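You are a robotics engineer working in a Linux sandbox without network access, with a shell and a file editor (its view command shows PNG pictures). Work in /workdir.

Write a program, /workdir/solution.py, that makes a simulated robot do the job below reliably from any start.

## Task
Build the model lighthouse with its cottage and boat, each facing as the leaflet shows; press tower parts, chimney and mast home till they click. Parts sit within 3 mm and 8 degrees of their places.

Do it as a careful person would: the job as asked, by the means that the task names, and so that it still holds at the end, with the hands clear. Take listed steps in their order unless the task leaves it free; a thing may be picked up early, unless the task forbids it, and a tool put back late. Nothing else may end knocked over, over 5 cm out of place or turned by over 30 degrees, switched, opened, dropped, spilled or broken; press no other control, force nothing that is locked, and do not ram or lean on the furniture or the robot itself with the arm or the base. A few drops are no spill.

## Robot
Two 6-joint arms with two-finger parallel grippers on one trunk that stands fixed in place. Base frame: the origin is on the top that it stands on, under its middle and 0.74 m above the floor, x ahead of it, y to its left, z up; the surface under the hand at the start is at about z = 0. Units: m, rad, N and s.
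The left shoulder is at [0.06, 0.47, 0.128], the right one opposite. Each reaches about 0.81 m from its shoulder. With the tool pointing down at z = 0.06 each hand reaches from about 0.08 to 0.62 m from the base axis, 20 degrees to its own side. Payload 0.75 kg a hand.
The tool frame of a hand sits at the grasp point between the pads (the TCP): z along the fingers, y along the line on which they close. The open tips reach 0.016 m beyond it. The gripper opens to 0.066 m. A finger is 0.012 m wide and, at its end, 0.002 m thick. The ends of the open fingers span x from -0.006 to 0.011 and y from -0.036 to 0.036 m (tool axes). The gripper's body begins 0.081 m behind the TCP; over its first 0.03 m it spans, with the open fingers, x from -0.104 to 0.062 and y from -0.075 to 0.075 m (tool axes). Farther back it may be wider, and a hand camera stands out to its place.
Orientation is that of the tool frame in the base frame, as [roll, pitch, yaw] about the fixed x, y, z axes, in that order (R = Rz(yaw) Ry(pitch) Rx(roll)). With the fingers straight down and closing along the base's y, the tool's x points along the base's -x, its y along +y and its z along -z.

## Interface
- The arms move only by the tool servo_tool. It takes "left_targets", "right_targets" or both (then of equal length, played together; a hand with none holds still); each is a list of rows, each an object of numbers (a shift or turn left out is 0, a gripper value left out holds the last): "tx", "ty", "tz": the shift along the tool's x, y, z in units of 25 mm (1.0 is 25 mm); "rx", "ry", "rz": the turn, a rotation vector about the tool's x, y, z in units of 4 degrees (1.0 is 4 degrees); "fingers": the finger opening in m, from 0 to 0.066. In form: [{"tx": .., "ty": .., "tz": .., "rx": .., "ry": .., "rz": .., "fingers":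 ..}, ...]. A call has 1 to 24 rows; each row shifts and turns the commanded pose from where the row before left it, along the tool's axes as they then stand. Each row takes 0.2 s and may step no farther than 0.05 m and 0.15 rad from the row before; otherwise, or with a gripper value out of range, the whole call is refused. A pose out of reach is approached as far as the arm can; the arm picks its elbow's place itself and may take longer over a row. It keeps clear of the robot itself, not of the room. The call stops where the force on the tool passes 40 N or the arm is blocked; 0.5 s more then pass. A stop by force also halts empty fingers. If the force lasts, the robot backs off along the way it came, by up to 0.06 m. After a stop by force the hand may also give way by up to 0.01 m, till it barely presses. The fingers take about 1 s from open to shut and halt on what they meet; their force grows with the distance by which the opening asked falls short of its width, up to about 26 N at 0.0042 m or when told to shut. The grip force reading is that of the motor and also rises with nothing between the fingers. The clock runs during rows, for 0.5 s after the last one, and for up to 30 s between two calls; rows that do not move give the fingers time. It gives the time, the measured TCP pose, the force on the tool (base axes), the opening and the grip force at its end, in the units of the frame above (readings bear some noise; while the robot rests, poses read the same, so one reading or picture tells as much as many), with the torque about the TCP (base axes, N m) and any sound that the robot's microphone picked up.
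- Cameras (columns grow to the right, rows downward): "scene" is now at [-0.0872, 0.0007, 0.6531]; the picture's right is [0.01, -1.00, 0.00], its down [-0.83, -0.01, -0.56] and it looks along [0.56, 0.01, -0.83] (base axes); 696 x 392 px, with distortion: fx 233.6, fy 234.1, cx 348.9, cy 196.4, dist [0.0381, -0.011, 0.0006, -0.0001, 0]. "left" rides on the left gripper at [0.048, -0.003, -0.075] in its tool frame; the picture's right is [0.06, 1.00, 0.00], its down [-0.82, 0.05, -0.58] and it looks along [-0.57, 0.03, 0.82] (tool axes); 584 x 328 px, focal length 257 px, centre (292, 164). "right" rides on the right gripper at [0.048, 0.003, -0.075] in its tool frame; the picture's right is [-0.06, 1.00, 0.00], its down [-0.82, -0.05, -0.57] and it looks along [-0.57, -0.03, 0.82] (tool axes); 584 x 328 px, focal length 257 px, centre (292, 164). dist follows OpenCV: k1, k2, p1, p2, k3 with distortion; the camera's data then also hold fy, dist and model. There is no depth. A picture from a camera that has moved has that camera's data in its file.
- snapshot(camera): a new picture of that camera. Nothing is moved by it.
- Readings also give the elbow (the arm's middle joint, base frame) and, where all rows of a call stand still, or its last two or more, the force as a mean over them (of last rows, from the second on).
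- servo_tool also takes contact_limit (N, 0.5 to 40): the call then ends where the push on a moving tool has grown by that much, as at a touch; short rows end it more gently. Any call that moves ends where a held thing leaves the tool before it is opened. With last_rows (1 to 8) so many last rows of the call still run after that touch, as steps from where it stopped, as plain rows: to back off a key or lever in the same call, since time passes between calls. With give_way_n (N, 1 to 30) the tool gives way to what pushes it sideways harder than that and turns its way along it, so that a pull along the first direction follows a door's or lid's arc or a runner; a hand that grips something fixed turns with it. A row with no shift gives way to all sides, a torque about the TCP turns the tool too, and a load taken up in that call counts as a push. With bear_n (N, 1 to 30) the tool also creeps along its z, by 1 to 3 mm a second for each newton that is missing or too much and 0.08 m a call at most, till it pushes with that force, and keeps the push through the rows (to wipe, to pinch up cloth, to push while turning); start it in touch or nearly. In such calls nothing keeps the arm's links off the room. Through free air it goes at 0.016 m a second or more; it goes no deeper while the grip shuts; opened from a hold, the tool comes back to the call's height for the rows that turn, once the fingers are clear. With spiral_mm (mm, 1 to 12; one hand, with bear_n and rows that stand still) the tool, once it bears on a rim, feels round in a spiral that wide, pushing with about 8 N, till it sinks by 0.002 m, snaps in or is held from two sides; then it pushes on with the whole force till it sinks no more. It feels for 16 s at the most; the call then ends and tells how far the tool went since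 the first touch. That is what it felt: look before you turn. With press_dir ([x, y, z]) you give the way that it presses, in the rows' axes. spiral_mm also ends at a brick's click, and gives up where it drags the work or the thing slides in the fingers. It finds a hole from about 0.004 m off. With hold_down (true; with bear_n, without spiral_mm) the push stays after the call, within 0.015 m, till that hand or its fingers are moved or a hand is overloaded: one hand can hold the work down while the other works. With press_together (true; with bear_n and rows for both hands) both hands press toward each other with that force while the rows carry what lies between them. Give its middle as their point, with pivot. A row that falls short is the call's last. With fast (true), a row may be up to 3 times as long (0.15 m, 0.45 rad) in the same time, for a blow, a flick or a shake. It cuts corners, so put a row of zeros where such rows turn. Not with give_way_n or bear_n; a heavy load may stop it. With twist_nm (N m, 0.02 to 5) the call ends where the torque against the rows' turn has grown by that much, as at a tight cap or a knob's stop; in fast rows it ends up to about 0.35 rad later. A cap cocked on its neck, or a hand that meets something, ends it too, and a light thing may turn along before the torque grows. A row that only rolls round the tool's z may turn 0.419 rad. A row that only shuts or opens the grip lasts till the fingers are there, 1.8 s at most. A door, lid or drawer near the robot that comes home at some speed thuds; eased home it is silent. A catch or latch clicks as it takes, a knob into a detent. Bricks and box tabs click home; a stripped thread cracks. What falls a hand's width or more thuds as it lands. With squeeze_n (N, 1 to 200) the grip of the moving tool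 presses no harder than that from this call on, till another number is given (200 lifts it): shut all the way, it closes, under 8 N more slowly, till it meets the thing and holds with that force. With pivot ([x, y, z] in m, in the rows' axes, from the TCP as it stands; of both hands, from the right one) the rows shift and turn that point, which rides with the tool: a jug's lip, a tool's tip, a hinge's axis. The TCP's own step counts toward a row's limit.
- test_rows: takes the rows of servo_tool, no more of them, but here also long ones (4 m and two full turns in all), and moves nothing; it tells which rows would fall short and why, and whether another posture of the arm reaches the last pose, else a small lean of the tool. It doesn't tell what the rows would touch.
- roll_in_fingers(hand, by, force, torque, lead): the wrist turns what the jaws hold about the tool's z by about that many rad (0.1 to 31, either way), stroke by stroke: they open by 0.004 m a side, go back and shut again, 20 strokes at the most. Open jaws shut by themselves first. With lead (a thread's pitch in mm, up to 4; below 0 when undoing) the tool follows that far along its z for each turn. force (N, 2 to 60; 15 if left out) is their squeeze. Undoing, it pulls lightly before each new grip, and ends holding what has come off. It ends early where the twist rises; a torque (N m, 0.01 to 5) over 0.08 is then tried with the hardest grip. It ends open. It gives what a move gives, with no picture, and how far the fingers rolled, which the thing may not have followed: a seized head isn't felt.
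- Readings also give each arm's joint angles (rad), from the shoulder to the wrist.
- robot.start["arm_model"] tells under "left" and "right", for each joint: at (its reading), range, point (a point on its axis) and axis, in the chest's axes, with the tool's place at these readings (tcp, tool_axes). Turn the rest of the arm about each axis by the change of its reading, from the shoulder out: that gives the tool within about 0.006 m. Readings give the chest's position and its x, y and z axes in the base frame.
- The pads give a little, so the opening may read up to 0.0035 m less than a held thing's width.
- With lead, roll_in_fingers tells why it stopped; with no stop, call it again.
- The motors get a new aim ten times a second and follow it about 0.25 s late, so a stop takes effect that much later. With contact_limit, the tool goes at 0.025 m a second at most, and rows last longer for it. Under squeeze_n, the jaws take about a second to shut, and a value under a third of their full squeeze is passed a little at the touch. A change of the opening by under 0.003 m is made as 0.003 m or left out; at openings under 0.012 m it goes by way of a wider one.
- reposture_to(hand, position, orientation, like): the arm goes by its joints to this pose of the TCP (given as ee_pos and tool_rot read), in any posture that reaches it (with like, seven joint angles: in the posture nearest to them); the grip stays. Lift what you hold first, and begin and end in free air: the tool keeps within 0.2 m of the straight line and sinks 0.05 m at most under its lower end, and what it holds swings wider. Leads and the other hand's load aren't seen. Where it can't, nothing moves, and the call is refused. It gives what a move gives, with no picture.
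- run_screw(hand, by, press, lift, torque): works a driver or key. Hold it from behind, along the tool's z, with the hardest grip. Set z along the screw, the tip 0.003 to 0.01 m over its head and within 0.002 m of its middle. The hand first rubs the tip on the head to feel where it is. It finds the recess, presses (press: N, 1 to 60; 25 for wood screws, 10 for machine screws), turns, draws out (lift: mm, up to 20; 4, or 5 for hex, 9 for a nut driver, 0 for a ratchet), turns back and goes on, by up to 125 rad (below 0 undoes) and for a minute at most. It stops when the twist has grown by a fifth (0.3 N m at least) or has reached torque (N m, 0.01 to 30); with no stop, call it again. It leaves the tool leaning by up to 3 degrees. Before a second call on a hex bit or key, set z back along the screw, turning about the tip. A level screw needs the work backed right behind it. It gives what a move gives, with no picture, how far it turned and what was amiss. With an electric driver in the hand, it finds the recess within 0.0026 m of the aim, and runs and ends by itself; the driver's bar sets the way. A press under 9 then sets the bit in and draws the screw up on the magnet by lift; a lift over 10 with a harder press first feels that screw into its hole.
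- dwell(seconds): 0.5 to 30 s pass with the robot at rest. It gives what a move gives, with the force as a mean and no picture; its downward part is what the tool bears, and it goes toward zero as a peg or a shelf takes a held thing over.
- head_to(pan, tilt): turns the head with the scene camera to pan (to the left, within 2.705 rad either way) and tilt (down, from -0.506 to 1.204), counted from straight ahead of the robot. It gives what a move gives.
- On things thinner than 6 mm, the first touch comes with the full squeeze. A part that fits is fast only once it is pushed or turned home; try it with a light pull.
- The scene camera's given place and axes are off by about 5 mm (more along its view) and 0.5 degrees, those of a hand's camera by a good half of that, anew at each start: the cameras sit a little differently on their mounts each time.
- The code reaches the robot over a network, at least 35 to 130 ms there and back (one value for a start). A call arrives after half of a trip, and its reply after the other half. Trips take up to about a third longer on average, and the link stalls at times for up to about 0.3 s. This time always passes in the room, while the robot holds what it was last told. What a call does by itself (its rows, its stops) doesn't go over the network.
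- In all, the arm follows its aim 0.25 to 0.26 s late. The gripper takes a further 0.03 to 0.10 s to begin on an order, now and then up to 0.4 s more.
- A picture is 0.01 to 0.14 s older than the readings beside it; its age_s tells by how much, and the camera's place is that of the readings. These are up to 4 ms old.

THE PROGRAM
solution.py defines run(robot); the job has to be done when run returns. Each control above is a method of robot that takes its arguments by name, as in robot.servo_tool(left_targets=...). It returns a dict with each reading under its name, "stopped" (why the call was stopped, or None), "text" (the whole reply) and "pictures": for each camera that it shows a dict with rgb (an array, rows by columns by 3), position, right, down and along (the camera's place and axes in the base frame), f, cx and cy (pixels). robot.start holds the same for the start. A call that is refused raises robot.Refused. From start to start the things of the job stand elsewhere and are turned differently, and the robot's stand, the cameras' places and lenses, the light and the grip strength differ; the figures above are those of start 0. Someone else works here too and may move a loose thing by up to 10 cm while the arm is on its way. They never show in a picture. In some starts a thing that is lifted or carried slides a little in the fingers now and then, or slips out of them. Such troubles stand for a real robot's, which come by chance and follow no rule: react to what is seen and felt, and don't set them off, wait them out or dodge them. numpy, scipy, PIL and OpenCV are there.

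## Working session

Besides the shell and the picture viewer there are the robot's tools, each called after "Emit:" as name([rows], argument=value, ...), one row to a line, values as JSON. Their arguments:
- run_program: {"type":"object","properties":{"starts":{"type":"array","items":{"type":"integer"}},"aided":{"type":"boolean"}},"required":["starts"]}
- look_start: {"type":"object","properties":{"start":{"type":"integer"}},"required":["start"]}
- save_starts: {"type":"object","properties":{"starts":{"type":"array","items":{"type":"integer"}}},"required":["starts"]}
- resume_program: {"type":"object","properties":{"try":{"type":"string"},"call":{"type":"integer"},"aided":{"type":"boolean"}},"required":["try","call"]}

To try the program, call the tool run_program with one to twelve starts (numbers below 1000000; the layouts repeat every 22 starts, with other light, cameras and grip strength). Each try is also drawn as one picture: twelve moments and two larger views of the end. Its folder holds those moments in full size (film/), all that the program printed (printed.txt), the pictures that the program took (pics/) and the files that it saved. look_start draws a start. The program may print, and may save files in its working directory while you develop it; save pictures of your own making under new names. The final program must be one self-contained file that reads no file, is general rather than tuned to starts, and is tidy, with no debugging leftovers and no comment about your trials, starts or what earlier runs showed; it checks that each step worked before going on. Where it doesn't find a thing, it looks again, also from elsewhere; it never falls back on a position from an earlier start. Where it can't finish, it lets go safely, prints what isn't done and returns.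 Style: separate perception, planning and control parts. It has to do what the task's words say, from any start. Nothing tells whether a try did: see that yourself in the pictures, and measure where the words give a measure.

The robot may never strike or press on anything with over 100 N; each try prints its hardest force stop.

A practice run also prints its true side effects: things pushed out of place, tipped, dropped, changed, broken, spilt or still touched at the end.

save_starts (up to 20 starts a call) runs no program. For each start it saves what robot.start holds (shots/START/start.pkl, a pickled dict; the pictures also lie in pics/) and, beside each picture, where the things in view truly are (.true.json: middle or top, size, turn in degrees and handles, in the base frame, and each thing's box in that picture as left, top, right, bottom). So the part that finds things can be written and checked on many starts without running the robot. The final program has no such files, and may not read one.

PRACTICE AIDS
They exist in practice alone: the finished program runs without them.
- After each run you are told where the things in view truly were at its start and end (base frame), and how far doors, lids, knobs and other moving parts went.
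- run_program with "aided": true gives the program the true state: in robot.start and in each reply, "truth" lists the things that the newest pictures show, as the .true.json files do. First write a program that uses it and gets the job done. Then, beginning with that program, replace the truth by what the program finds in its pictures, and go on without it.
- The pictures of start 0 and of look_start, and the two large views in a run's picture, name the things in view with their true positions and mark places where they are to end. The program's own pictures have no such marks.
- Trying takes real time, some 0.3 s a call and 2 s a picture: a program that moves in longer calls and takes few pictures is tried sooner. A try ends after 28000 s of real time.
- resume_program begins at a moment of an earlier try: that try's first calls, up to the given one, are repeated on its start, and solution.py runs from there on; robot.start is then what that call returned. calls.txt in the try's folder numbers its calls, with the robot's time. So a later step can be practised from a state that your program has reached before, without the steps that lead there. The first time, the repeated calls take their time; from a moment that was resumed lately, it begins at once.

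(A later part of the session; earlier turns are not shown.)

View /workdir/pics/a.png

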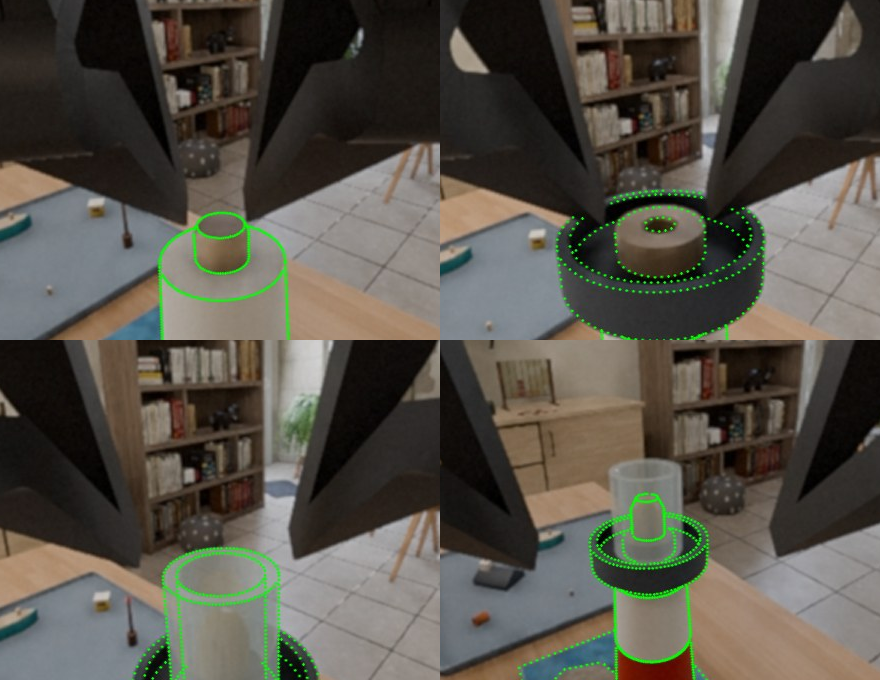

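```bash
cd /workdir && wc -l src/*.py && cat src/00_head.py src/10_frames.py src/20_shapes.py
```

```text
    31 src/00_head.py
    78 src/10_frames.py
   325 src/20_shapes.py
    67 src/30_kin.py
   321 src/40_vision.py
   156 src/50_belief.py
   244 src/55_world.py
   185 src/58_search.py
   172 src/60_room.py
   301 src/64_holds.py
   162 src/70_arm.py
   248 src/80_scout.py
   293 src/85_hands.py
   152 src/90_job.py
  2735 total
"""Builds the model lighthouse, its cottage and its boat on the island.

Geometry    frames, the shapes of the kit and the kinematics of the arms
Perception  finds things in pictures and keeps a joint estimate of things, arms and cameras
Planning    chooses grasps, regrasps, viewpoints and collision-free paths
Control     moves the soft arms accurately, picks, fits, presses and checks each part

Lengths are in metres and angles in radians, except in the shapes, which are drawn in millimetres.
"""
from collections import Counter
from contextlib import suppress
from dataclasses import dataclass, field
from functools import lru_cache

import cv2
import numpy as np
from scipy.sparse.csgraph import dijkstra
from scipy.spatial import ConvexHull
from scipy.spatial.transform import Rotation

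MM = 0.001
DEG = np.pi / 180
UP = np.array([0.0, 0.0, 1.0])


class Trouble(Exception):
    """A step did not work."""


class GiveUp(Exception):
    """The job can't be finished."""
# ======================================================================================
# Geometry: frames
# ======================================================================================

def turn(axis, angle):
    """Rotation matrices about the x (0), y (1) or z (2) axis."""
    angle = np.asarray(angle, float)
    i, j = (axis + 1) % 3, (axis + 2) % 3
    out = np.zeros(angle.shape + (3, 3))
    out[..., axis, axis] = 1
    out[..., i, i] = out[..., j, j] = np.cos(angle)
    out[..., j, i] = np.sin(angle)
    out[..., i, j] = -out[..., j, i]
    return out


def frame(position=(0, 0, 0), rotation=np.eye(3)):
    position = np.asarray(position, float)
    out = np.zeros(np.broadcast_shapes(position.shape[:-1], rotation.shape[:-2]) + (4, 4))
    out[..., :3, :3], out[..., :3, 3], out[..., 3, 3] = rotation, position, 1
    return out


def inverse(pose):
    back = np.swapaxes(pose[..., :3, :3], -1, -2)
    return frame(-(back @ pose[..., :3, 3:])[..., 0], back)


def apply(pose, points):
    return np.asarray(points, float) @ np.swapaxes(pose[..., :3, :3], -1, -2) + (
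        pose[:3, 3] if pose.ndim == 2 else pose[..., None, :3, 3])


def shifted(pose, shift):
    return frame(pose[..., :3, 3] + shift, pose[..., :3, :3])


def nudge(pose, step):
    """The pose shifted by step[:3] and turned about its own origin by the rotation vector step[3:]."""
    return frame(pose[:3, 3] + step[:3], cv2.Rodrigues(np.array(step[3:], float))[0] @ pose[:3, :3])


def difference(goal, pose):
    """The step that nudges pose to goal."""
    return np.r_[goal[:3, 3] - pose[:3, 3], Rotation.from_matrix(goal[:3, :3] @ pose[:3, :3].T).as_rotvec()]


def lever(offset):
    """Carries a small step of a rigid body over to a point of it that lies at offset."""
    x, y, z = offset
    out = np.eye(6)
    out[:3, 3:] = [[0, z, -y], [-z, 0, x], [y, -x, 0]]
    return out


def norm(vectors):
    return np.linalg.norm(vectors, axis=-1)


def unit(vectors):
    return vectors / np.maximum(norm(vectors)[..., None], 1e-12)


def heading(pose):
    return np.arctan2(pose[1, 0], pose[0, 0])


def wrap(angle):
    return (angle + np.pi) % (2 * np.pi) - np.pi


def surprise(step, covariance):
    return step @ np.linalg.solve(covariance, step)


def spread(shift, angle):
    """A 6 x 6 covariance from the standard deviations of shift and angle (numbers or triples)."""
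    return np.diag(np.r_[np.ones(3) * shift, np.ones(3) * angle] ** 2)
# ======================================================================================
# Geometry: shapes (millimetres)
# ======================================================================================

PALETTE = {    # logarithms of red / green, blue / green and brightness: their means, then their deviations
    "none": (0, 0, 4.4, 0.7, 0.6, 0.9),
    "table": (0.30, -0.37, 4.58, 0.04, 0.06, 0.25), "tray": (-0.03, 0.03, 4.57, 0.035, 0.03, 0.22),
    "white": (0.08, -0.10, 4.93, 0.05, 0.06, 0.3), "wood": (0.15, -0.19, 5.0, 0.05, 0.07, 0.3),
    "red": (1.4, -0.5, 3.6, 0.5, 0.3, 0.55), "black": (0, 0.02, 3.6, 0.07, 0.07, 0.33),
    "glass": (0, -0.02, 5.05, 0.04, 0.05, 0.17), "yellow": (0.26, -1.2, 4.4, 0.07, 0.45, 0.45),
    "brass": (0.31, -1.0, 4.2, 0.1, 0.35, 0.4), "slate": (0.02, -0.01, 4.05, 0.06, 0.05, 0.3),
    "teal": (-0.8, 0, 3.8, 0.4, 0.06, 0.35), "brown": (0.36, -0.3, 3.6, 0.12, 0.15, 0.35),
    "clay": (0.68, -0.75, 4.25, 0.12, 0.28, 0.38), "navy": (-0.07, 0.14, 3.6, 0.16, 0.13, 0.35),
    "sea": (-0.49, 0.18, 4.5, 0.14, 0.05, 0.25), "rock": (0.12, -0.17, 4.68, 0.035, 0.04, 0.2),
    "stone": (0.08, -0.09, 4.98, 0.04, 0.04, 0.2), "card": (0.07, -0.11, 4.75, 0.05, 0.07, 0.4)}
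MATERIALS = tuple(PALETTE)


def loft(rings, materials):
    """A surface through rings of equally many points, as corners, triangles and their materials."""
    count = len(rings[0])
    if isinstance(materials, str):
        materials = [materials] * (len(rings) - 1)
    a = (np.arange(len(materials))[:, None] * count + np.arange(count)).ravel()
    b = a - a % count + (a + 1) % count
    paint = np.repeat([MATERIALS.index(name) for name in materials], count)
    return np.vstack(rings), np.r_[np.c_[a, b, b + count], np.c_[a, b + count, a + count]], np.r_[paint, paint]


def level(outline, z):
    return np.c_[np.asarray(outline, float), np.full(len(outline), z)]


def lathe(profile, materials, at=(0, 0), count=36):
    angles = np.arange(count) * 2 * np.pi / count
    return loft([level(np.c_[np.cos(angles), np.sin(angles)] * radius + at, z) for radius, z in profile], materials)


def hub(ring):
    return np.tile(np.mean(ring, 0), (len(ring), 1))


def closed(rings, material):
    return loft([hub(rings[0]), *rings, hub(rings[-1])], material)


def rectangle(width, depth, at=(0, 0)):
    return np.array([(-width, -depth), (width, -depth), (width, depth), (-width, depth)]) / 2 + at


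def rounded(width, depth, radius):
    angles = (np.arange(4)[:, None] + np.linspace(0, 1, 5)) * np.pi / 2
    corners = np.array([(1, 1), (-1, 1), (-1, -1), (1, -1)])[:, None] * (width / 2 - radius, depth / 2 - radius)
    return (np.stack([np.cos(angles), np.sin(angles)], -1) * radius + corners).reshape(-1, 2)


def inset(outline, by):
    along = unit(np.roll(outline, -1, 0) - outline)
    inward = np.c_[-along[:, 1], along[:, 0]]
    mitre = inward + np.roll(inward, 1, 0)
    return outline + by * mitre / (mitre * inward).sum(1, keepdims=True)


def prism(outline, low, high, material, chamfer=0.0, drop=None):
    outline, drop = np.asarray(outline, float), chamfer if drop is None else drop
    return closed([level(outline, low), level(outline, high - drop), level(inset(outline, chamfer), high)], material)


def round_peg(radius, low, high, at=(0, 0), count=32):
    return lathe([(0, low), (radius, low), (radius, high - 2), (radius - 1, high), (0, high)], "wood", at, count)


def square_peg(width, depth, low, high, at=(0, 0)):
    return prism(rectangle(width, depth, at), low, high, "wood", 1.3, 1.9)


def pane(left, right, low, high, y, quarter=0, y_high=None):
    """A painted door or window on the wall that faces -y, turned by so many quarters."""
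    y_high = y if y_high is None else y_high
    ring = np.array([(left, y, low), (right, y, low), (right, y_high, high), (left, y_high, high)])
    ring = ring @ turn(2, quarter * np.pi / 2).T
    return loft([ring, hub(ring)], "navy")


class Mesh:
    """Triangles, and the edges among them that can show in a picture."""

    def __init__(self, pieces, soft=False, clear=False):
        self.soft = soft      # its edges are rounded, so only the silhouette is of use
        self.clear = clear    # its far edges show through it
        corners, faces, paints, offset = [], [], [], 0
        for points, triangles, paint in pieces:
            _, first, same = np.unique(np.round(points, 6) + 0.0, axis=0, return_index=True, return_inverse=True)
            corners.append(points * MM)
            faces.append(first[same.ravel()][triangles] + offset)
            paints.append(paint)
            offset += len(points)
        self.corners, faces = np.vstack(corners), np.vstack(faces)
        a, b, c = self.corners[faces.T]
        normals = np.cross(b - a, c - a)
        real = norm(normals) > 1e-12
        self.faces, self.normals, self.paint = faces[real], unit(normals[real]), np.concatenate(paints)[real]
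        self.areas = norm(normals[real]) / 2
        beside = {}
        for index, face in enumerate(self.faces):
            for pair in zip(face, np.roll(face, 1)):
                beside.setdefault((min(pair), max(pair)), []).append(index)
        sides = np.array([(faces[0], faces[-1]) for faces in beside.values()])
        flatness = (self.normals[sides[:, 0]] * self.normals[sides[:, 1]]).sum(1)
        crease = (flatness < 0.55) | (np.ptp(self.paint[sides], axis=1) > 0) | (sides[:, 0] == sides[:, 1])
        keep = crease | (flatness < 0.9999)
        self.edges, self.sides, self.crease = np.array(list(beside))[keep], sides[keep], crease[keep]
        self.turned = np.zeros(len(self.edges), bool)    # the edges that look the same however it is turned about its axis
        self.low, self.high = self.corners.min(0), self.corners.max(0)
        self.middle = (self.low + self.high) / 2
        self.radius = norm(self.corners - self.middle).max()
        self.hull = self.corners[ConvexHull(self.corners).vertices]

    def scatter(self, count):
        """Points spread evenly over the surface, with their normals and materials."""
        total = np.cumsum(self.areas)
        face = np.searchsorted(total, (np.arange(count) + 0.5) / count * total[-1])
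        shares = np.random.default_rng(0).dirichlet((1.5, 1.5, 1.5), count)
        return (self.corners[self.faces[face]] * shares[..., None]).sum(1), self.normals[face], self.paint[face]


def block(width, depth, low, high, at=(0, 0), radius=0.0, pose=np.eye(4)):
    """A collision solid: its frame, its half sizes and the radius of its upright edges."""
    middle = frame(np.array([*at, (low + high) / 2]) * MM)
    return pose @ middle, np.array([width, depth, high - low]) / 2 * MM, radius * MM


def drum(radius, low, high, at=(0, 0)):
    return block(2 * radius, 2 * radius, low, high, at, radius)


@dataclass(eq=False)
class Kind:
    """A piece of the kit: how it looks, where it goes and how it can be held."""
    name: str
    mesh: Mesh
    solids: list
    round: bool = False     # it looks the same at every turn about its axis
    on: str = None          # the piece that it goes onto
    seat: tuple = None      # its place in that piece's frame
    depth: float = 0        # how far it slides on
    clicks: bool = False
    grips: tuple = ()       # azimuth of the lean (degrees), width, point of contact, how far behind the fingertips
    fold: int = 1           # in so many turns about its axis it looks and fits the same
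    spare_grips: tuple = () # less sure ones, for places that the others don't reach
    facings: int = 1        # in so many turns about its axis only its details tell which way it faces
    rise: float = None      # how high over its seat it comes clear, if that is more than the depth
    reversible: bool = False    # both its ends are alike
    stand: str = None       # what it comes standing in
    top: tuple = None       # the opening and the height at which the fingertips press it home

    def __post_init__(self):
        self.rise, self.lathed, self.large = self.rise or self.depth, self.round or self.facings > 4, self.mesh.radius > 0.1
        if self.lathed:
            self.mesh.turned = self.mesh.paint[self.mesh.sides[:, 0]] != MATERIALS.index("navy")


ROCK = np.array([(-99.8, 65.6), (-113.7, 39.9), (-111.8, -5.2), (-95.8, -30.2), (-49.1, -33.4), (-22.2, -12.2),
                 (-21.3, -4.3), (29.7, -5.9), (69.6, 6.1), (79.6, 40.1), (61.6, 68.2), (-33.9, 66.5)])
SEA_TOP, ROCK_TOP, TRAY_FLOOR = 16, 30, 4
TOWER_AT, COTTAGE_AT, BOAT_AT = (-66, 18), (26, 34), (62, -43)


def island_kind():
    sea = rectangle(240, 150)
    pieces = [closed([level(inset(sea, 2), 0), level(sea, 2), level(sea, SEA_TOP - 2), level(inset(sea, 2), SEA_TOP)], "sea"),
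              loft([level(ROCK, SEA_TOP), level(ROCK, ROCK_TOP - 2), level(inset(ROCK, 1.4), ROCK_TOP),
                    level(ROCK * 0 + (-45, 25), ROCK_TOP)], "rock"),
              square_peg(22, 22, ROCK_TOP, 40, TOWER_AT), square_peg(36, 18, ROCK_TOP, 38, COTTAGE_AT),
              square_peg(26, 11, SEA_TOP, 23, BOAT_AT)]
    pieces += [prism(rectangle(23, 7.3, (-66, -36.3 - 7.3 * step)), SEA_TOP, 26 - 4 * step, "stone") for step in range(3)]
    return Kind("island", Mesh(pieces), [block(240, 150, 0, SEA_TOP), block(94, 100, 0, ROCK_TOP, (-67, 16), 22),
                                         block(130, 74, 0, ROCK_TOP, (15, 31), 15), block(23, 22, 0, 25, (-66, -43)),
                                         block(22, 22, 0, 40, TOWER_AT), block(36, 18, 0, 38, COTTAGE_AT),
                                         block(26, 11, 0, 23, BOAT_AT)])


def ring_kind(name, material, below, above, peg, on, seat, height=34, door=False):
    pieces = [lathe([(0, 0), (below, 0), (above, height), (0, height)], material, count=40),
              round_peg(peg, height, height + 10)]
    if door:
        pieces.append(pane(-6.2, 6.2, 2, 25, -below - 0.1, y_high=-below + 1.4))
    grips = [(azimuth, below + above, (0, 0, height * 0.55), 13) for azimuth in (range(0, 360, 15) if door else [0])]
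    return Kind(name, Mesh(pieces), [drum(below, 0, height / 2), drum((below + above) / 2, 0, height),
                                     drum(peg, 0, height + 10)], not door, on, seat, 10, True, tuple(grips),
                facings=72 if door else 1, top=(0, height + 10))


def tower_kinds():
    gallery = [lathe([(0, 0), (15.5, 0), (17.1, 9), (27, 9), (27, 20.7), (23.8, 20.7), (23.8, 14), (0, 14)], "black", count=40),
               lathe([(12, 14), (12, 20.5), (11, 22), (4, 22), (4, 14), (0, 14)], ["wood"] * 3 + ["black"] * 2)]
    beacon = [lathe([(0, 0), (1.6, 0), (3.65, 2.2), (3.65, 8.2), (7.45, 8.2), (7.45, 20.5), (4.9, 25.7), (0, 25.7)], "yellow", count=24)]
    glass = [lathe([(12, 0), (15.6, 0), (15.6, 38), (12, 38), (12, 0)], "glass", count=40)]
    dome = [lathe([(0, 0), (11, 0), (11, 6.4), (18.5, 6.4), (19, 14), (18, 16), (15, 21), (10.5, 26), (2.4, 29.6),
                   (2.4, 35), (3.8, 35.5), (1.8, 40), (0, 40)], ["red"] * 9 + ["brass"] * 3)]
    return [
        ring_kind("foot", "white", 29, 26.6, 13.4, "island", (*TOWER_AT, ROCK_TOP), 38, door=True),
        ring_kind("wide red ring", "red", 26.2, 24, 12.1, "foot", (0, 0, 38)),
        ring_kind("wide white ring", "white", 24.1, 21.8, 10.3, "wide red ring", (0, 0, 34)),
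        ring_kind("narrow red ring", "red", 21.1, 18.9, 9.2, "wide white ring", (0, 0, 34)),
        ring_kind("narrow white ring", "white", 19.1, 17.2, 7.4, "narrow red ring", (0, 0, 34)),
        Kind("gallery", Mesh(gallery), [drum(17, 0, 22), drum(27, 9, 21)], True, "narrow white ring", (0, 0, 34), 10, True,
             ((0, 54, (0, 0, 15), 8),), top=(13, 22)),
        Kind("beacon", Mesh(beacon), [drum(3, 0, 8), drum(7.5, 8, 26)], True, "gallery", (0, 0, 14.2), 6.2, False,
             ((0, 15, (0, 0, 17.5), 4),), rise=7.8, stand="holder"),
        Kind("glass", Mesh(glass, clear=True), [drum(15.6, 0, 38)], True, "gallery", (0, 0, 14), 8, True, ((0, 31, (0, 0, 25), 12),),
             rise=27, reversible=True, top=(25.5, 38)),
        Kind("dome", Mesh(dome), [drum(11, 0, 26), drum(19, 6.4, 18), drum(4, 0, 40)], True, "glass", (0, 0, 31.6), 6.4, True,
             ((0, 38, (0, 0, 11.5), 7),), top=(14, 27.5))]


def cottage_kinds():
    walls = [prism(rectangle(52, 34), 0, 27.5, "white"), square_peg(32, 16, 27.5, 35), pane(-4.4, 4.4, 0.3, 17.7, -17.1),
             pane(12, 20, 10.5, 19.2, -17.1), pane(-20, -12, 10.5, 19.2, -17.1)]
    gables = [np.array([(x, -20, 0), (x, 20, 0), (x, 20, 8.5), (x, 0, 22.7), (x, -20, 8.5)]) for x in (-28, 28)]
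    stack = np.array([(10, -7, 17.7), (24, -7, 17.7), (24, 0, 22.7), (24, 7, 17.7), (10, 7, 17.7), (10, 0, 22.7)])
    roof = [closed(gables, "slate"), closed([stack, level(stack[:, :2], 28.6)], "white"), round_peg(3, 28.6, 38, (17, 0), 16)]
    chimney = [lathe([(3.5, 8), (3.5, 0), (6.3, 0), (6.3, 16), (3.5, 16), (3.5, 8)], ["black"] + ["clay"] * 3 + ["black"], count=24)]
    return [
        Kind("cottage", Mesh(walls), [block(52, 34, 0, 27.5), block(32, 16, 0, 35)], False, "island", (*COTTAGE_AT, ROCK_TOP),
             8, False, tuple((azimuth, 52 if azimuth % 180 else 34, (0, 0, 17), 11) for azimuth in (0, 90, 180, 270)), facings=2),
        Kind("roof", Mesh(roof), [block(56, 40, 0, 10), block(56, 20, 0, 20), block(14, 14, 0, 28.6, (17, 0)),
                                  drum(3, 0, 38, (17, 0))], False, "cottage", (0, 0, 27.5), 7.5, False,
             tuple((azimuth, 56, (0, 0, 11), 7) if azimuth % 180 else (azimuth, 40, (0, 0, 6), 4) for azimuth in (0, 90, 180, 270)),
             facings=2),
        Kind("chimney", Mesh(chimney), [drum(6.3, 0, 16)], True, "roof", (17, 0, 28.6), 9.4, True, ((0, 12.6, (0, 0, 9), 4.5),),
             reversible=True, top=(0, 16))]


def boat_kinds():
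    side = [(-36, 11), (-22.3, 14), (9.8, 14), (26, 8)]
    plan = np.array([(x, -y) for x, y in side] + [(36, 0)] + side[::-1])
    boat = [loft([level(plan * 0, 0), level(plan, 0), level(plan, 17.5), level(plan * (0.915, 0.86) - (0.3, 0), 17.51),
                  level(plan * 0, 17.51)], ["teal"] * 3 + ["wood"]),
            square_peg(10, 10, 17.5, 24.8, (-19, 0)), round_peg(2.6, 17.5, 27, (13, 0), 16)]
    wheelhouse = [prism(rectangle(18, 18), 0, 18.5, "yellow"), prism(rectangle(20.4, 20.4), 18.5, 20, "white")]
    wheelhouse += [pane(-5.3, 5.3, 10.2, 14.8, -9.1, quarter) for quarter in range(4)]
    mast = [lathe([(0, 0), (6, 0), (6, 16), (2.5, 16), (1.8, 58.4), (3.2, 61), (1.9, 64), (0, 64)],
                  ["brown"] * 4 + ["red"] * 3, count=20)]
    return [
        Kind("boat", Mesh(boat), [block(56, 28, 0, 17.5, (-8, 0), 5), block(30, 14, 0, 17.5, (21, 0), 7),
                                  block(10, 10, 0, 24.8, (-19, 0)), drum(2.6, 0, 27, (13, 0))], False, "island",
             (*BOAT_AT, SEA_TOP), 7, False, ((0, 28, (-5, 0, 10), 7), (180, 28, (-5, 0, 10), 7)), facings=2,
             spare_grips=tuple((azimuth, 5.2, (13, 0, 23), 2) for azimuth in range(0, 360, 15))),
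        Kind("wheelhouse", Mesh(wheelhouse), [block(19, 19, 0, 20)], False, "boat", (-19, 0, 17.5), 7.3, False,
             ((0, 20, (0, 0, 12), 6),), fold=4, spare_grips=((45, 27, (0, 0, 15), 7),)),
        Kind("mast", Mesh(mast), [drum(6, 0, 16), drum(3, 0, 64)], True, "boat", (13, 0, 17.5), 9.5, True,
             ((0, 12, (0, 0, 10), 5),), stand="peg", top=(6, 16))]


def fixture_kinds():
    tray = [loft([level(rounded(*size), z) for *size, z in [(264, 313, 14, 0), (271, 321, 14, 6), (268, 318, 12.5, 13),
                                                           (262, 312, 10, 13), (255, 305, 8, 4), (0, 0, 0, 4)]], "tray")]
    rims = [block(8, 321, 0, 13, (x, 0)) for x in (-131.5, 131.5)] + [block(271, 8, 0, 13, (0, y)) for y in (-156.5, 156.5)]
    slope = frame((0, -0.095, 0), turn(0, -30 * DEG))
    board = prism(rectangle(420, 3), 0, 305, "card")
    leaflet = [prism(rectangle(420, 193), 0, 2, "card"), (apply(slope, board[0] * MM) / MM, *board[1:])]
    leaflet += [closed([np.array([(x + side, -92, 2), (x + side, 84, 2), (x + side, 22, 200)]) for side in (-1.5, 1.5)], "card")
                for x in (-126, 126)]
    return [Kind("tray", Mesh(tray, soft=True), [block(262, 312, 0, TRAY_FLOOR), *rims]),
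            Kind("leaflet", Mesh(leaflet), [block(420, 4, 0, 305, pose=slope), block(256, 110, 0, 150, (0, 30))]),
            Kind("holder", Mesh([lathe([(0, 0), (9.6, 0), (9.6, 11), (0, 11)], "wood", count=24)]), [drum(9.6, 0, 11)], True),
            Kind("peg", Mesh([round_peg(2.6, 0, 8, count=12)]), [drum(2.6, 0, 8)], True)]


PARTS = tower_kinds() + cottage_kinds() + boat_kinds()    # in the order of the leaflet's steps
KINDS = {kind.name: kind for kind in [island_kind(), *PARTS, *fixture_kinds()]}


def stack(kind):
    """The pieces from the island up to this one."""
    return [] if kind.on is None else stack(KINDS[kind.on]) + [kind]


def lying(kind, down):
    """The pose of a piece on the ground with this direction of its own pointing down."""
    rotation = turn(1, np.arccos(np.clip(-down[2], -1, 1))) @ turn(2, -np.arctan2(down[1], down[0]))
    return frame(-UP * (kind.mesh.hull @ rotation[2]).min(), rotation)


def distinct(kind, downs, angle):
    """Those of the directions that lie at least an angle apart, allowing for the piece's symmetry."""
    kept = []
    for down in downs:
        if kind.lathed:
            down = np.array([np.hypot(*down[:2]), 0, -abs(down[2]) if kind.reversible else down[2]])
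        alike = turn(2, np.arange(kind.fold) * 2 * np.pi / kind.fold) @ down
        if not kept or (alike @ np.transpose(kept)).max() < np.cos(angle):
            kept.append(down)
    return kept


@lru_cache
def rests(kind):
    """The poses in which a piece lies firmly on level ground, upright first."""
    hull = ConvexHull(kind.mesh.hull)
    cones = kind.mesh.hull[hull.simplices] - kind.mesh.middle
    volumes = np.abs(np.linalg.det(cones))
    points = kind.mesh.hull - kind.mesh.middle - volumes @ cones.sum(1) / 4 / volumes.sum()
    rocked = turn(2, np.arange(12) * 30 * DEG) @ turn(1, 16 * DEG) @ -UP
    downs = sorted(hull.equations[:, :3], key=lambda down: (points @ down).max())
    firm = [down for down in downs
            if (points @ (rocked @ lying(kind, down)[:3, :3]).T).max(0).min() > (points @ down).max() - 0.1 * MM]
    return [lying(kind, down) for down in distinct(kind, [-UP] + firm, 25 * DEG)]


@lru_cache
def tumbles(kind):
    """Poses with every side down, as a piece has that leans on something."""
    heights = np.linspace(-1, 1, 400)
    downs = turn(2, np.arange(400) * 2.4)[:, :, 0] * np.sqrt(1 - heights ** 2)[:, None] + np.outer(heights, UP)
    return [shifted(lying(kind, down), UP * lift) for down in distinct(kind, downs, (15 if kind.lathed else 26) * DEG)
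            for lift in (0, 7 * MM)]


def finger_hulls(opening):
    """Convex clouds of points in the tool frame that enclose what a hand's camera sees of its fingers."""
    wedge = [(-2.5, 0, 16), (7.5, 0, 16), (7.5, 1.5, 16), (25, 2, -60), (25, 27, -60), (-14, 2.5, -75), (-14, 90, -75)]
    bar = [(x, y, z) for x, z in ((26, -43), (32, -50), (20, -60)) for y in (6, 30)]
    return [(np.array(cloud) * MM + (0, opening / 2, 0)) * (1, side, 1) for cloud in (wedge, bar) for side in (1, -1)]
```

```bash
cd /workdir && cat src/85_hands.py
```

```text
# ======================================================================================
# Control: picking, fitting and pressing
# ======================================================================================

SLIPS = ((3 * MM, 7 * DEG), (7 * MM, 18 * DEG))    # so far a piece may have slid and turned in the fingers
EMPTY = 0.0015    # fingers that shut to this opening hold nothing
TOUCH = 9         # the greatest force for trying a piece on its peg
ALOFT = 0.12      # from this height on, a small push from the side undoes the joints of the tower


def untried(misses):
    """Where a peg most likely is, from where it is thought to be, after it has been missed at these places."""
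    places = np.mgrid[-4:4.1:0.25, -4:4.1:0.25].reshape(2, -1).T * MM
    nearness = np.exp(-(norm(places - np.reshape(misses, (-1, 1, 2))) / (1.3 * MM)) ** 2)
    return places[(np.log(1 - 0.7 * nearness).sum(0) - 0.5 * (norm(places) / (1.5 * MM)) ** 2).argmax()]


class Handler:
    """Carries out one move."""

    HARDEST = 30    # under more force the pads slide

    def __init__(self, scout, move):
        self.scout, self.world, self.move = scout, scout.world, move
        self.arm, self.thing = scout.arms[move.side], move.thing
        self.width = None     # the opening when the piece was gripped
        self.close = False    # the fingers are down among the things

    def holding(self):
        return self.thing.parent is self.arm.tool

    def opening(self):
        return self.world.openings[self.arm.side]

    def joints(self, tool, shift=0):
        joints = self.arm.tool.joints_for(shifted(tool, shift))
        if not np.isfinite(joints).all():
            raise Trouble(f"the {self.arm.side} arm can't reach so far")
        return joints

    def glide(self, tool, start, end, steps):
        """Creeps along a line of shifts from a pose that may change as more becomes known."""
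        self.close = True
        for shift in np.linspace(start, end, steps + 1)[1:]:
            self.arm.creep(self.joints(tool(), shift))

    def draw_back(self, fitting):
        arm = self.arm
        start = arm.tool.at(arm.aim)
        over, clear = approach(self.thing.kind, start, fitting)
        if np.isfinite([arm.tool.joints_for(shifted(start, shift)) for shift in (over, clear)]).all():
            self.glide(lambda: start, 0 * over, over, 4)
            arm.follow([self.joints(start, clear)], 0.012)
        else:
            arm.follow([arm.aim - (0, 0.08, 0, 0, 0, 0)], 0.008)
        self.close = False

    def watch(self, things, shifted_by):
        """Takes a look, making sure that the loose things around are still where they were."""
        shot = self.scout.look(self.arm, things, shifted_by)
        for thing in self.scout.audit(shot):
            raise Trouble(f"the {thing.name} isn't where it was")
        return shot

    def watch_resting(self):
        thing = self.thing
        self.watch(self.scout.landmarks(thing.middle(), thing) + [thing], {thing: resting_doubt(thing.kind, thing.placed(), 4 * MM, 8 * DEG)})

    def slip_doubt(self, shift, angle):
        """The covariance of the piece if it has slid, mostly up or down, and turned about the line between the pads."""
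        across = self.arm.tool.placed()[:3, 1]
        ahead = unit(np.cross(across, UP))
        carry = lever(-self.thing.placed()[:3, :3] @ self.move.hold.contact) @ np.kron(np.eye(2), np.c_[ahead, across, np.cross(ahead, across)])
        return carry @ spread(shift * np.array([0.45, 0.1, 1]), angle * np.array([0.25, 1, 0.25])) @ carry.T

    def watch_held(self, others=(), shifted_by=()):
        """Looks at how the fingers have the piece, and at other things."""
        thing = self.thing
        if abs(self.opening() - self.width) > 2.5 * MM:
            raise Trouble(f"the fingers no longer hold the {thing.name} properly")
        self.world.loosen(thing, spread(0.15 * MM, 0.25 * DEG))
        shot = self.watch([thing, *others], {thing: self.slip_doubt(*SLIPS[0]), **dict(shifted_by)})
        if shot.qualities.get(thing.name, 1) < GOOD_FIT and (self.world.sight(shot, thing, self.slip_doubt(*SLIPS[1])) or 0) < POOR_FIT:
            raise Trouble(f"the {thing.name} doesn't show where the fingers should have it")

    def grasp_pose(self):
        return self.thing.placed() @ self.move.hold.tool

    def grasp(self):
        arm, thing = self.scout.call(self.move.side), self.thing
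        thing.pose = self.move.source if thing.parent is None else inverse(thing.parent.placed()) @ self.move.source
        over, clear = approach(thing.kind, self.grasp_pose(), False)
        arm.grip(opening_for(self.move.hold.width))
        arm.travel(self.joints(self.grasp_pose(), clear))
        for start, end, steps in ((clear, (clear + over) / 2, 2), ((clear + over) / 2, over, 3), (over, 3 * MM * UP, 4)):
            self.watch_resting()
            self.glide(self.grasp_pose, start, end, steps)
        self.watch_resting()
        self.close_in()

    def close_in(self):
        """Brings the open fingers the last bit to the piece, and shuts them."""
        arm, thing, hold = self.arm, self.thing, self.move.hold
        for _ in range(5):
            arm.creep(self.joints(self.grasp_pose()))
            if norm(arm.error()) < 1.2 * MM:
                break
        if norm(arm.error()) > 4 * MM:
            raise Trouble(f"the fingers don't get down to the {thing.name}")
        arm.grip(0)
        self.width, thing.examined = self.opening(), False
        if not max(hold.width - 0.004 if hold.exact else 0.005, EMPTY) < self.width < hold.width + 0.003:
            raise Trouble(f"the fingers don't get hold of the {thing.name}")
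        self.take_hold()

    def lift(self):
        self.draw_back(self.thing.kind.rise > self.thing.kind.depth)
        self.watch_held()

    def take_hold(self):
        """Enters that the piece has been drawn between the pads and now rides with the tool."""
        world, thing, tool, hold = self.world, self.thing, self.arm.tool, self.move.hold
        centre, across, pose = tool.placed()[:3, 3], tool.placed()[:3, 1], thing.placed()
        noise = spread(0.5 * MM, (1.5 if hold.exact else 15) * DEG)
        noise[:3, :3] += np.outer(across, across) * (2 * MM) ** 2
        world.belief.attach(thing, tool, noise)
        if hold.exact:
            row = np.r_[across, np.cross(pose[:3, :3] @ hold.contact, across)]
            middle = shifted(pose, across * ((centre - apply(pose, hold.contact)) @ across))
            world.belief.measure(thing, tool, middle, np.outer(row, row) / (0.3 * MM) ** 2)

    def let_go(self, fitting):
        """Opens the fingers, leaving the piece in its seat or on the ground."""
        arm, thing = self.arm, self.thing
        if fitting:
            self.world.reseat(thing, 0, spread(0.8 * MM, 1.5 * DEG))
        else:
            self.world.belief.attach(thing, None, spread(0.5 * MM, DEG))
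        thing.suspect = fitting
        arm.grip(opening_for(self.move.hold.width, fitting))

    def back_off(self):
        """Gets clear after trouble. A piece that is no longer between the fingers is lost."""
        arm, thing = self.arm, self.thing
        arm.relax()
        if self.holding() and (thing.home or self.world.clicked(thing) or self.world.on_peg(thing)):
            self.let_go(True)
        elif self.holding():
            arm.grip(0)
            if self.opening() < EMPTY:
                self.world.belief.attach(thing, None, spread(MM, DEG))
                thing.lost, thing.suspect = True, self.move.final and norm(self.world.misfit(thing)[:2]) < 0.03
        elif self.close:
            arm.grip(max(opening_for(self.move.hold.width), self.opening()))
        if self.close:
            self.draw_back(True)

    def lower(self, stroke, point, aim, done, most=TOUCH):
        """Lowers a point of the piece onto an aim, and on till done or till it stands firmly on something."""
        force = 0
        for _ in range(20):
            before = point()
            if done() or force > most:
                break
            if before[2] > aim[2] + 0.7 * MM and force <= 3:
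                stroke.steer(0.5 * np.r_[aim[:2] - stroke.landing(before, aim[2]), 0])
            stroke.push(force, max(force - 3, 0))
            force = force + 3 if point()[2] > before[2] - 0.7 * MM else max(force - 3, 0)

    def set_down(self):
        """Puts the piece on the table or a tray."""
        arm, thing, target, hold = self.arm, self.thing, self.move.target, self.move.hold

        def tool():
            pose = target @ (inverse(thing.pose) if hold.exact else hold.tool)
            lowest = apply(pose @ thing.pose, thing.kind.mesh.hull)[:, 2].min()
            return shifted(pose, UP * (self.world.floor(target[None, :3, 3])[0] - lowest))

        over, clear = approach(thing.kind, tool(), False)
        arm.travel(self.joints(tool(), clear))
        self.scout.look(arm, [thing] + self.scout.landmarks(target[:3, 3], thing), {thing: self.slip_doubt(*SLIPS[0])})
        self.glide(tool, clear, over, 4)
        self.glide(tool, over, 6 * MM * UP, 3)

        def point():
            return (arm.tool.placed() - tool())[:3, 3]

        self.lower(Stroke(arm), point, np.zeros(3), lambda: point()[2] < -8 * MM)
        arm.relax()
        self.let_go(False)
        self.draw_back(False)

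    def surroundings(self):
        """The island, what the piece goes onto and the other fitted pieces around."""
        below = [self.world.things[kind.name] for kind in stack(self.thing.kind)[-2::-1]]
        return [self.world.things["island"], *below[:3], *[other for other in self.world.near(self.thing.middle(), 0.1) if other.home][:3]]

    def watch_fit(self):
        island = self.world.things["island"]
        self.watch_held(self.surroundings(), {island: resting_doubt(island.kind, island.placed(), 3 * MM, 1.5 * DEG)})

    def miss(self):
        return self.world.misfit(self.thing)[:3]

    def fit(self):
        """Takes the piece over its peg and tries it on, looking again after a few tries. A low piece is pressed in the same grip."""
        thing, world, kind, misses = self.thing, self.world, self.thing.kind, []
        seat, aloft = inverse(world.seat(kind)) @ self.move.target, world.seat(kind)[2, 3] > ALOFT

        def tool():
            return world.seat(kind) @ seat @ inverse(thing.pose)

        over, clear = approach(kind, tool(), True)
        hover = UP * (kind.depth + 6) * MM
        self.arm.travel(self.joints(tool(), clear))
        self.watch_fit()
        self.glide(tool, clear, over, 4)
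        for _ in range(4):
            self.watch_fit()
            self.glide(tool, over, hover, int(norm(over - hover) / (4 * MM)) + 1)
            self.watch_fit()
            if self.try_on(misses):
                return self.leave() if aloft else self.push_home()
            self.arm.relax()
            self.glide(tool, hover, over, 2)
        raise Trouble(f"the {thing.name} doesn't go onto its peg")

    def try_on(self, misses):
        """Lowers the piece a few times, each time where its peg most likely is. Tells whether it has gone on."""
        stroke, depth = Stroke(self.arm), self.thing.kind.depth * MM

        def entered():
            return self.world.clicked(self.thing) or self.miss()[2] < depth - 3.3 * MM

        for _ in range(3):
            self.lower(stroke, self.miss, np.r_[untried(misses), depth], entered)
            if entered():
                return True
            misses.append(self.miss()[:2])
            stroke.steer(0.7 * np.r_[untried(misses) - misses[-1], 0])
            for effort in (1, 1, 2, 2, 3):
                if self.miss()[2] < depth + 2 * MM:
                    stroke.lift(effort)
        return False

    def leave(self):
        self.let_go(True)
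        self.draw_back(True)

    def push_home(self):
        self.press()
        self.arm.relax()
        self.leave()

    def press(self):
        """Pushes straight down, harder step by step till something clicks or slides. Gives the stroke."""
        world, stroke, start, clicks = self.world, Stroke(self.arm), self.miss(), self.world.clicks
        stroke.stay, last = self.arm.tool.joints + LAG_RESTING, start
        with suppress(Trouble):
            for force in range(3, (self.HARDEST if self.thing.kind.clicks else TOUCH) + 1, 3):
                for _ in range(4):
                    if world.clicked(self.thing) or world.clicks > clicks or self.arm.force() > 37:
                        return stroke
                    stroke.push(force, force + 1)
                    now = self.miss()
                    sunk, aside, last = last[2] - now[2], (now - start) * (1, 1, 0), now
                    if now[2] < -4.5 * MM or (force > 15 and now[2] < -1.5 * MM and sunk > 1.2 * MM):
                        return stroke
                    stroke.steer(-sunk * UP - 0.7 * unit(aside) * max(norm(aside) - 0.3 * MM, 0))
                    if norm(aside) < 1.2 * MM and sunk < 1.5 * MM:
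                        break
        return stroke


class Presser(Handler):
    """Presses a piece that is on its peg home with the fingertips, which leave it free to find its way."""

    HARDEST = 42

    def close_in(self):
        self.arm.grip(self.move.hold.width)

    def miss(self):
        """How far the fingertips are beside the top of the piece, and how far over the height that it has when it is home."""
        contact = self.move.hold.contact
        top = np.r_[apply(self.thing.placed(), contact)[:2], apply(self.world.own_seat(self.thing), contact)[2]]
        return apply(self.arm.tool.placed() @ inverse(self.move.hold.tool), contact) - top

    def push_home(self):
        self.lower(Stroke(self.arm), self.miss, self.world.misfit(self.thing)[2] * UP,
                   lambda: self.world.clicked(self.thing) or self.miss()[2] < -4.5 * MM, 3)
        self.press().lift(2)
        self.leave()
```

```bash
cd /workdir && cat src/90_job.py
```

```text
# ======================================================================================
# Control: the job
# ======================================================================================

MOST_STEPS, MOST_PRESSES = 20, 20    # for one part


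class Job:
    def __init__(self, robot):
        self.robot, self.world = robot, World(robot.start)
        self.arms = {side: Arm(robot, self.world, side) for side in SIDES}
        self.scout = Scout(robot, self.world, self.arms)
        self.handler, self.failed, self.steps = None, {kind: [] for kind in PARTS}, Counter()
        self.pressed = set()    # the things that have been pressed again since they were put on
        self.unheard = 0        # joints that wouldn't click, however they were pressed

    def pending(self):
        return [kind for kind in PARTS if kind not in [thing.kind for thing in self.world.fitted()]]

    def attempt(self, action, *arguments):
        """Tells whether an action worked, and gets clear if it didn't."""
        try:
            action(*arguments)
            return True
        except (Trouble, self.robot.Refused, np.linalg.LinAlgError) as trouble:
            print(f"Trying again: {trouble}")
            if self.handler is not None:
                self.failed[self.handler.thing.kind].append(self.handler.move)
                with suppress(Trouble, self.robot.Refused):
                    self.handler.back_off()
            return False

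    def prepare(self):
        for action in (self.brace, self.scout.survey_table, self.scout.take_stock):
            if not any(self.attempt(action) for _ in range(3)):
                raise GiveUp("the kit can't be made out")

    def brace(self):
        for arm in self.arms.values():
            arm.sync(arm.tool.joints + LAG_RESTING)

    def build(self):
        while self.pending():
            kind = self.pending()[0]
            self.step(kind)
            if kind not in self.pending():
                self.secure(self.world.things[kind.name])
            if not self.pending():
                self.attempt(self.scout.review)

    def step(self, kind):
        self.steps[kind] += 1
        if self.steps[kind] > MOST_STEPS:
            raise GiveUp(f"the {kind.name} can't be got into its place")
        self.attempt(self.advance, kind)

    def advance(self, kind):
        """Takes a part one move toward its place."""
        world, scout, handler = self.world, self.scout, self.handler
        if handler is not None and handler.holding():
            scout.find_fixtures()
            return self.put_away()
        self.handler = None
        scout.find_fixtures()
        if kind.name in world.things and world.things[kind.name].suspect:
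            scout.inspect(world.things[kind.name])
        scout.find_missing()
        thing = world.things[kind.name]
        settled = thing in self.pressed or not kind.clicks
        if thing.parent is not None and (world.clicked(thing) or (settled and world.sits(thing))):
            return scout.accept(thing)
        if world.covered(thing) or (world.on_peg(thing) and thing not in self.pressed):
            return self.press_again(thing)
        if thing.parent is None and not thing.examined and (kind.facings > 1 or not thing.upright() or self.steps[kind] > 1):
            scout.examine(thing)
            scout.find_missing()
        self.carry(thing)

    def carry(self, thing):
        self.world.clicks += min(self.world.undone(), 0)
        self.pressed.discard(thing)
        thing.examined, thing.suspect = False, thing.parent is not None
        handler = self.handler = Handler(self.scout, plan_move(self.world, thing, self.failed[thing.kind]))
        handler.grasp()
        handler.lift()
        if handler.move.final:
            handler.move = plan_onward(self.world, handler.move, True)
        handler.fit() if handler.move.final else handler.set_down()

    def press_again(self, thing):
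        """Presses a piece that is on its peg: on its top if it can be, else in a grip."""
        self.handler, kind = None, thing.kind
        self.scout.find_fixtures()
        ways = [(Presser, top_holds)] if kind.top and not self.world.covered(thing) else []
        for handler, holds in ways + [(Handler, exact_holds)]:
            move = plan_press(self.world, thing, holds(kind), self.failed[kind])
            if move is not None:
                self.handler = handler(self.scout, move)
                self.handler.grasp()
                self.pressed.add(thing)
                return self.handler.push_home()
        self.pressed.add(thing)
        raise Trouble(f"no arm can get at the {thing.name} to press it")

    def secure(self, latest):
        """Presses fitted pieces again as long as a joint is undone. A piece clicks only when it is pressed itself."""
        world, presses, pops = self.world, Counter(), self.world.pops
        fitted = sorted((thing for thing in world.fitted() if thing.kind.clicks),
                        key=lambda thing: (stack(thing.kind)[0] is not stack(latest.kind)[0], thing.kind is PARTS[0]))
        for _ in range(MOST_PRESSES):
            if world.pops > pops:
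                presses, pops = Counter(), world.pops
            doubtful = [thing for thing in fitted if (thing is latest or pops) and presses[thing] < 2]
            if world.undone() <= 0 or not doubtful:
                break
            thing = min(doubtful, key=lambda thing: presses[thing])
            presses[thing] += 1
            self.attempt(self.press_again, thing)
            self.scout.accept(thing)
        self.unheard += max(world.undone(), 0)
        world.clicks, world.pops = world.clicks + max(world.undone(), 0), 0

    def wind_up(self):
        """Puts down what is still held, takes the hands away and tells what isn't done."""
        handler = self.handler
        if handler is not None and handler.holding() and not any(self.attempt(self.put_away) for _ in range(2)):
            print(f"The {handler.thing.name} is still in the {handler.arm.side} hand.")
        self.handler = None
        for side in SIDES:
            if not self.world.held(side):
                self.attempt(self.scout.park, side)
        if self.unheard:
            print(f"Not done: {self.unheard} of the joints gave no click.")
        if self.pending():
            print("Not done: " + ", ".join(kind.name for kind in self.pending()) + ".")
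        elif not self.unheard:
            print("The model is built.")

    def put_away(self):
        self.handler.move = plan_onward(self.world, self.handler.move, False)
        self.handler.set_down()


def run(robot):
    job = Job(robot)
    try:
        job.prepare()
        job.build()
    except GiveUp as reason:
        print(f"Giving up: {reason}.")
    finally:
        job.wind_up()
```

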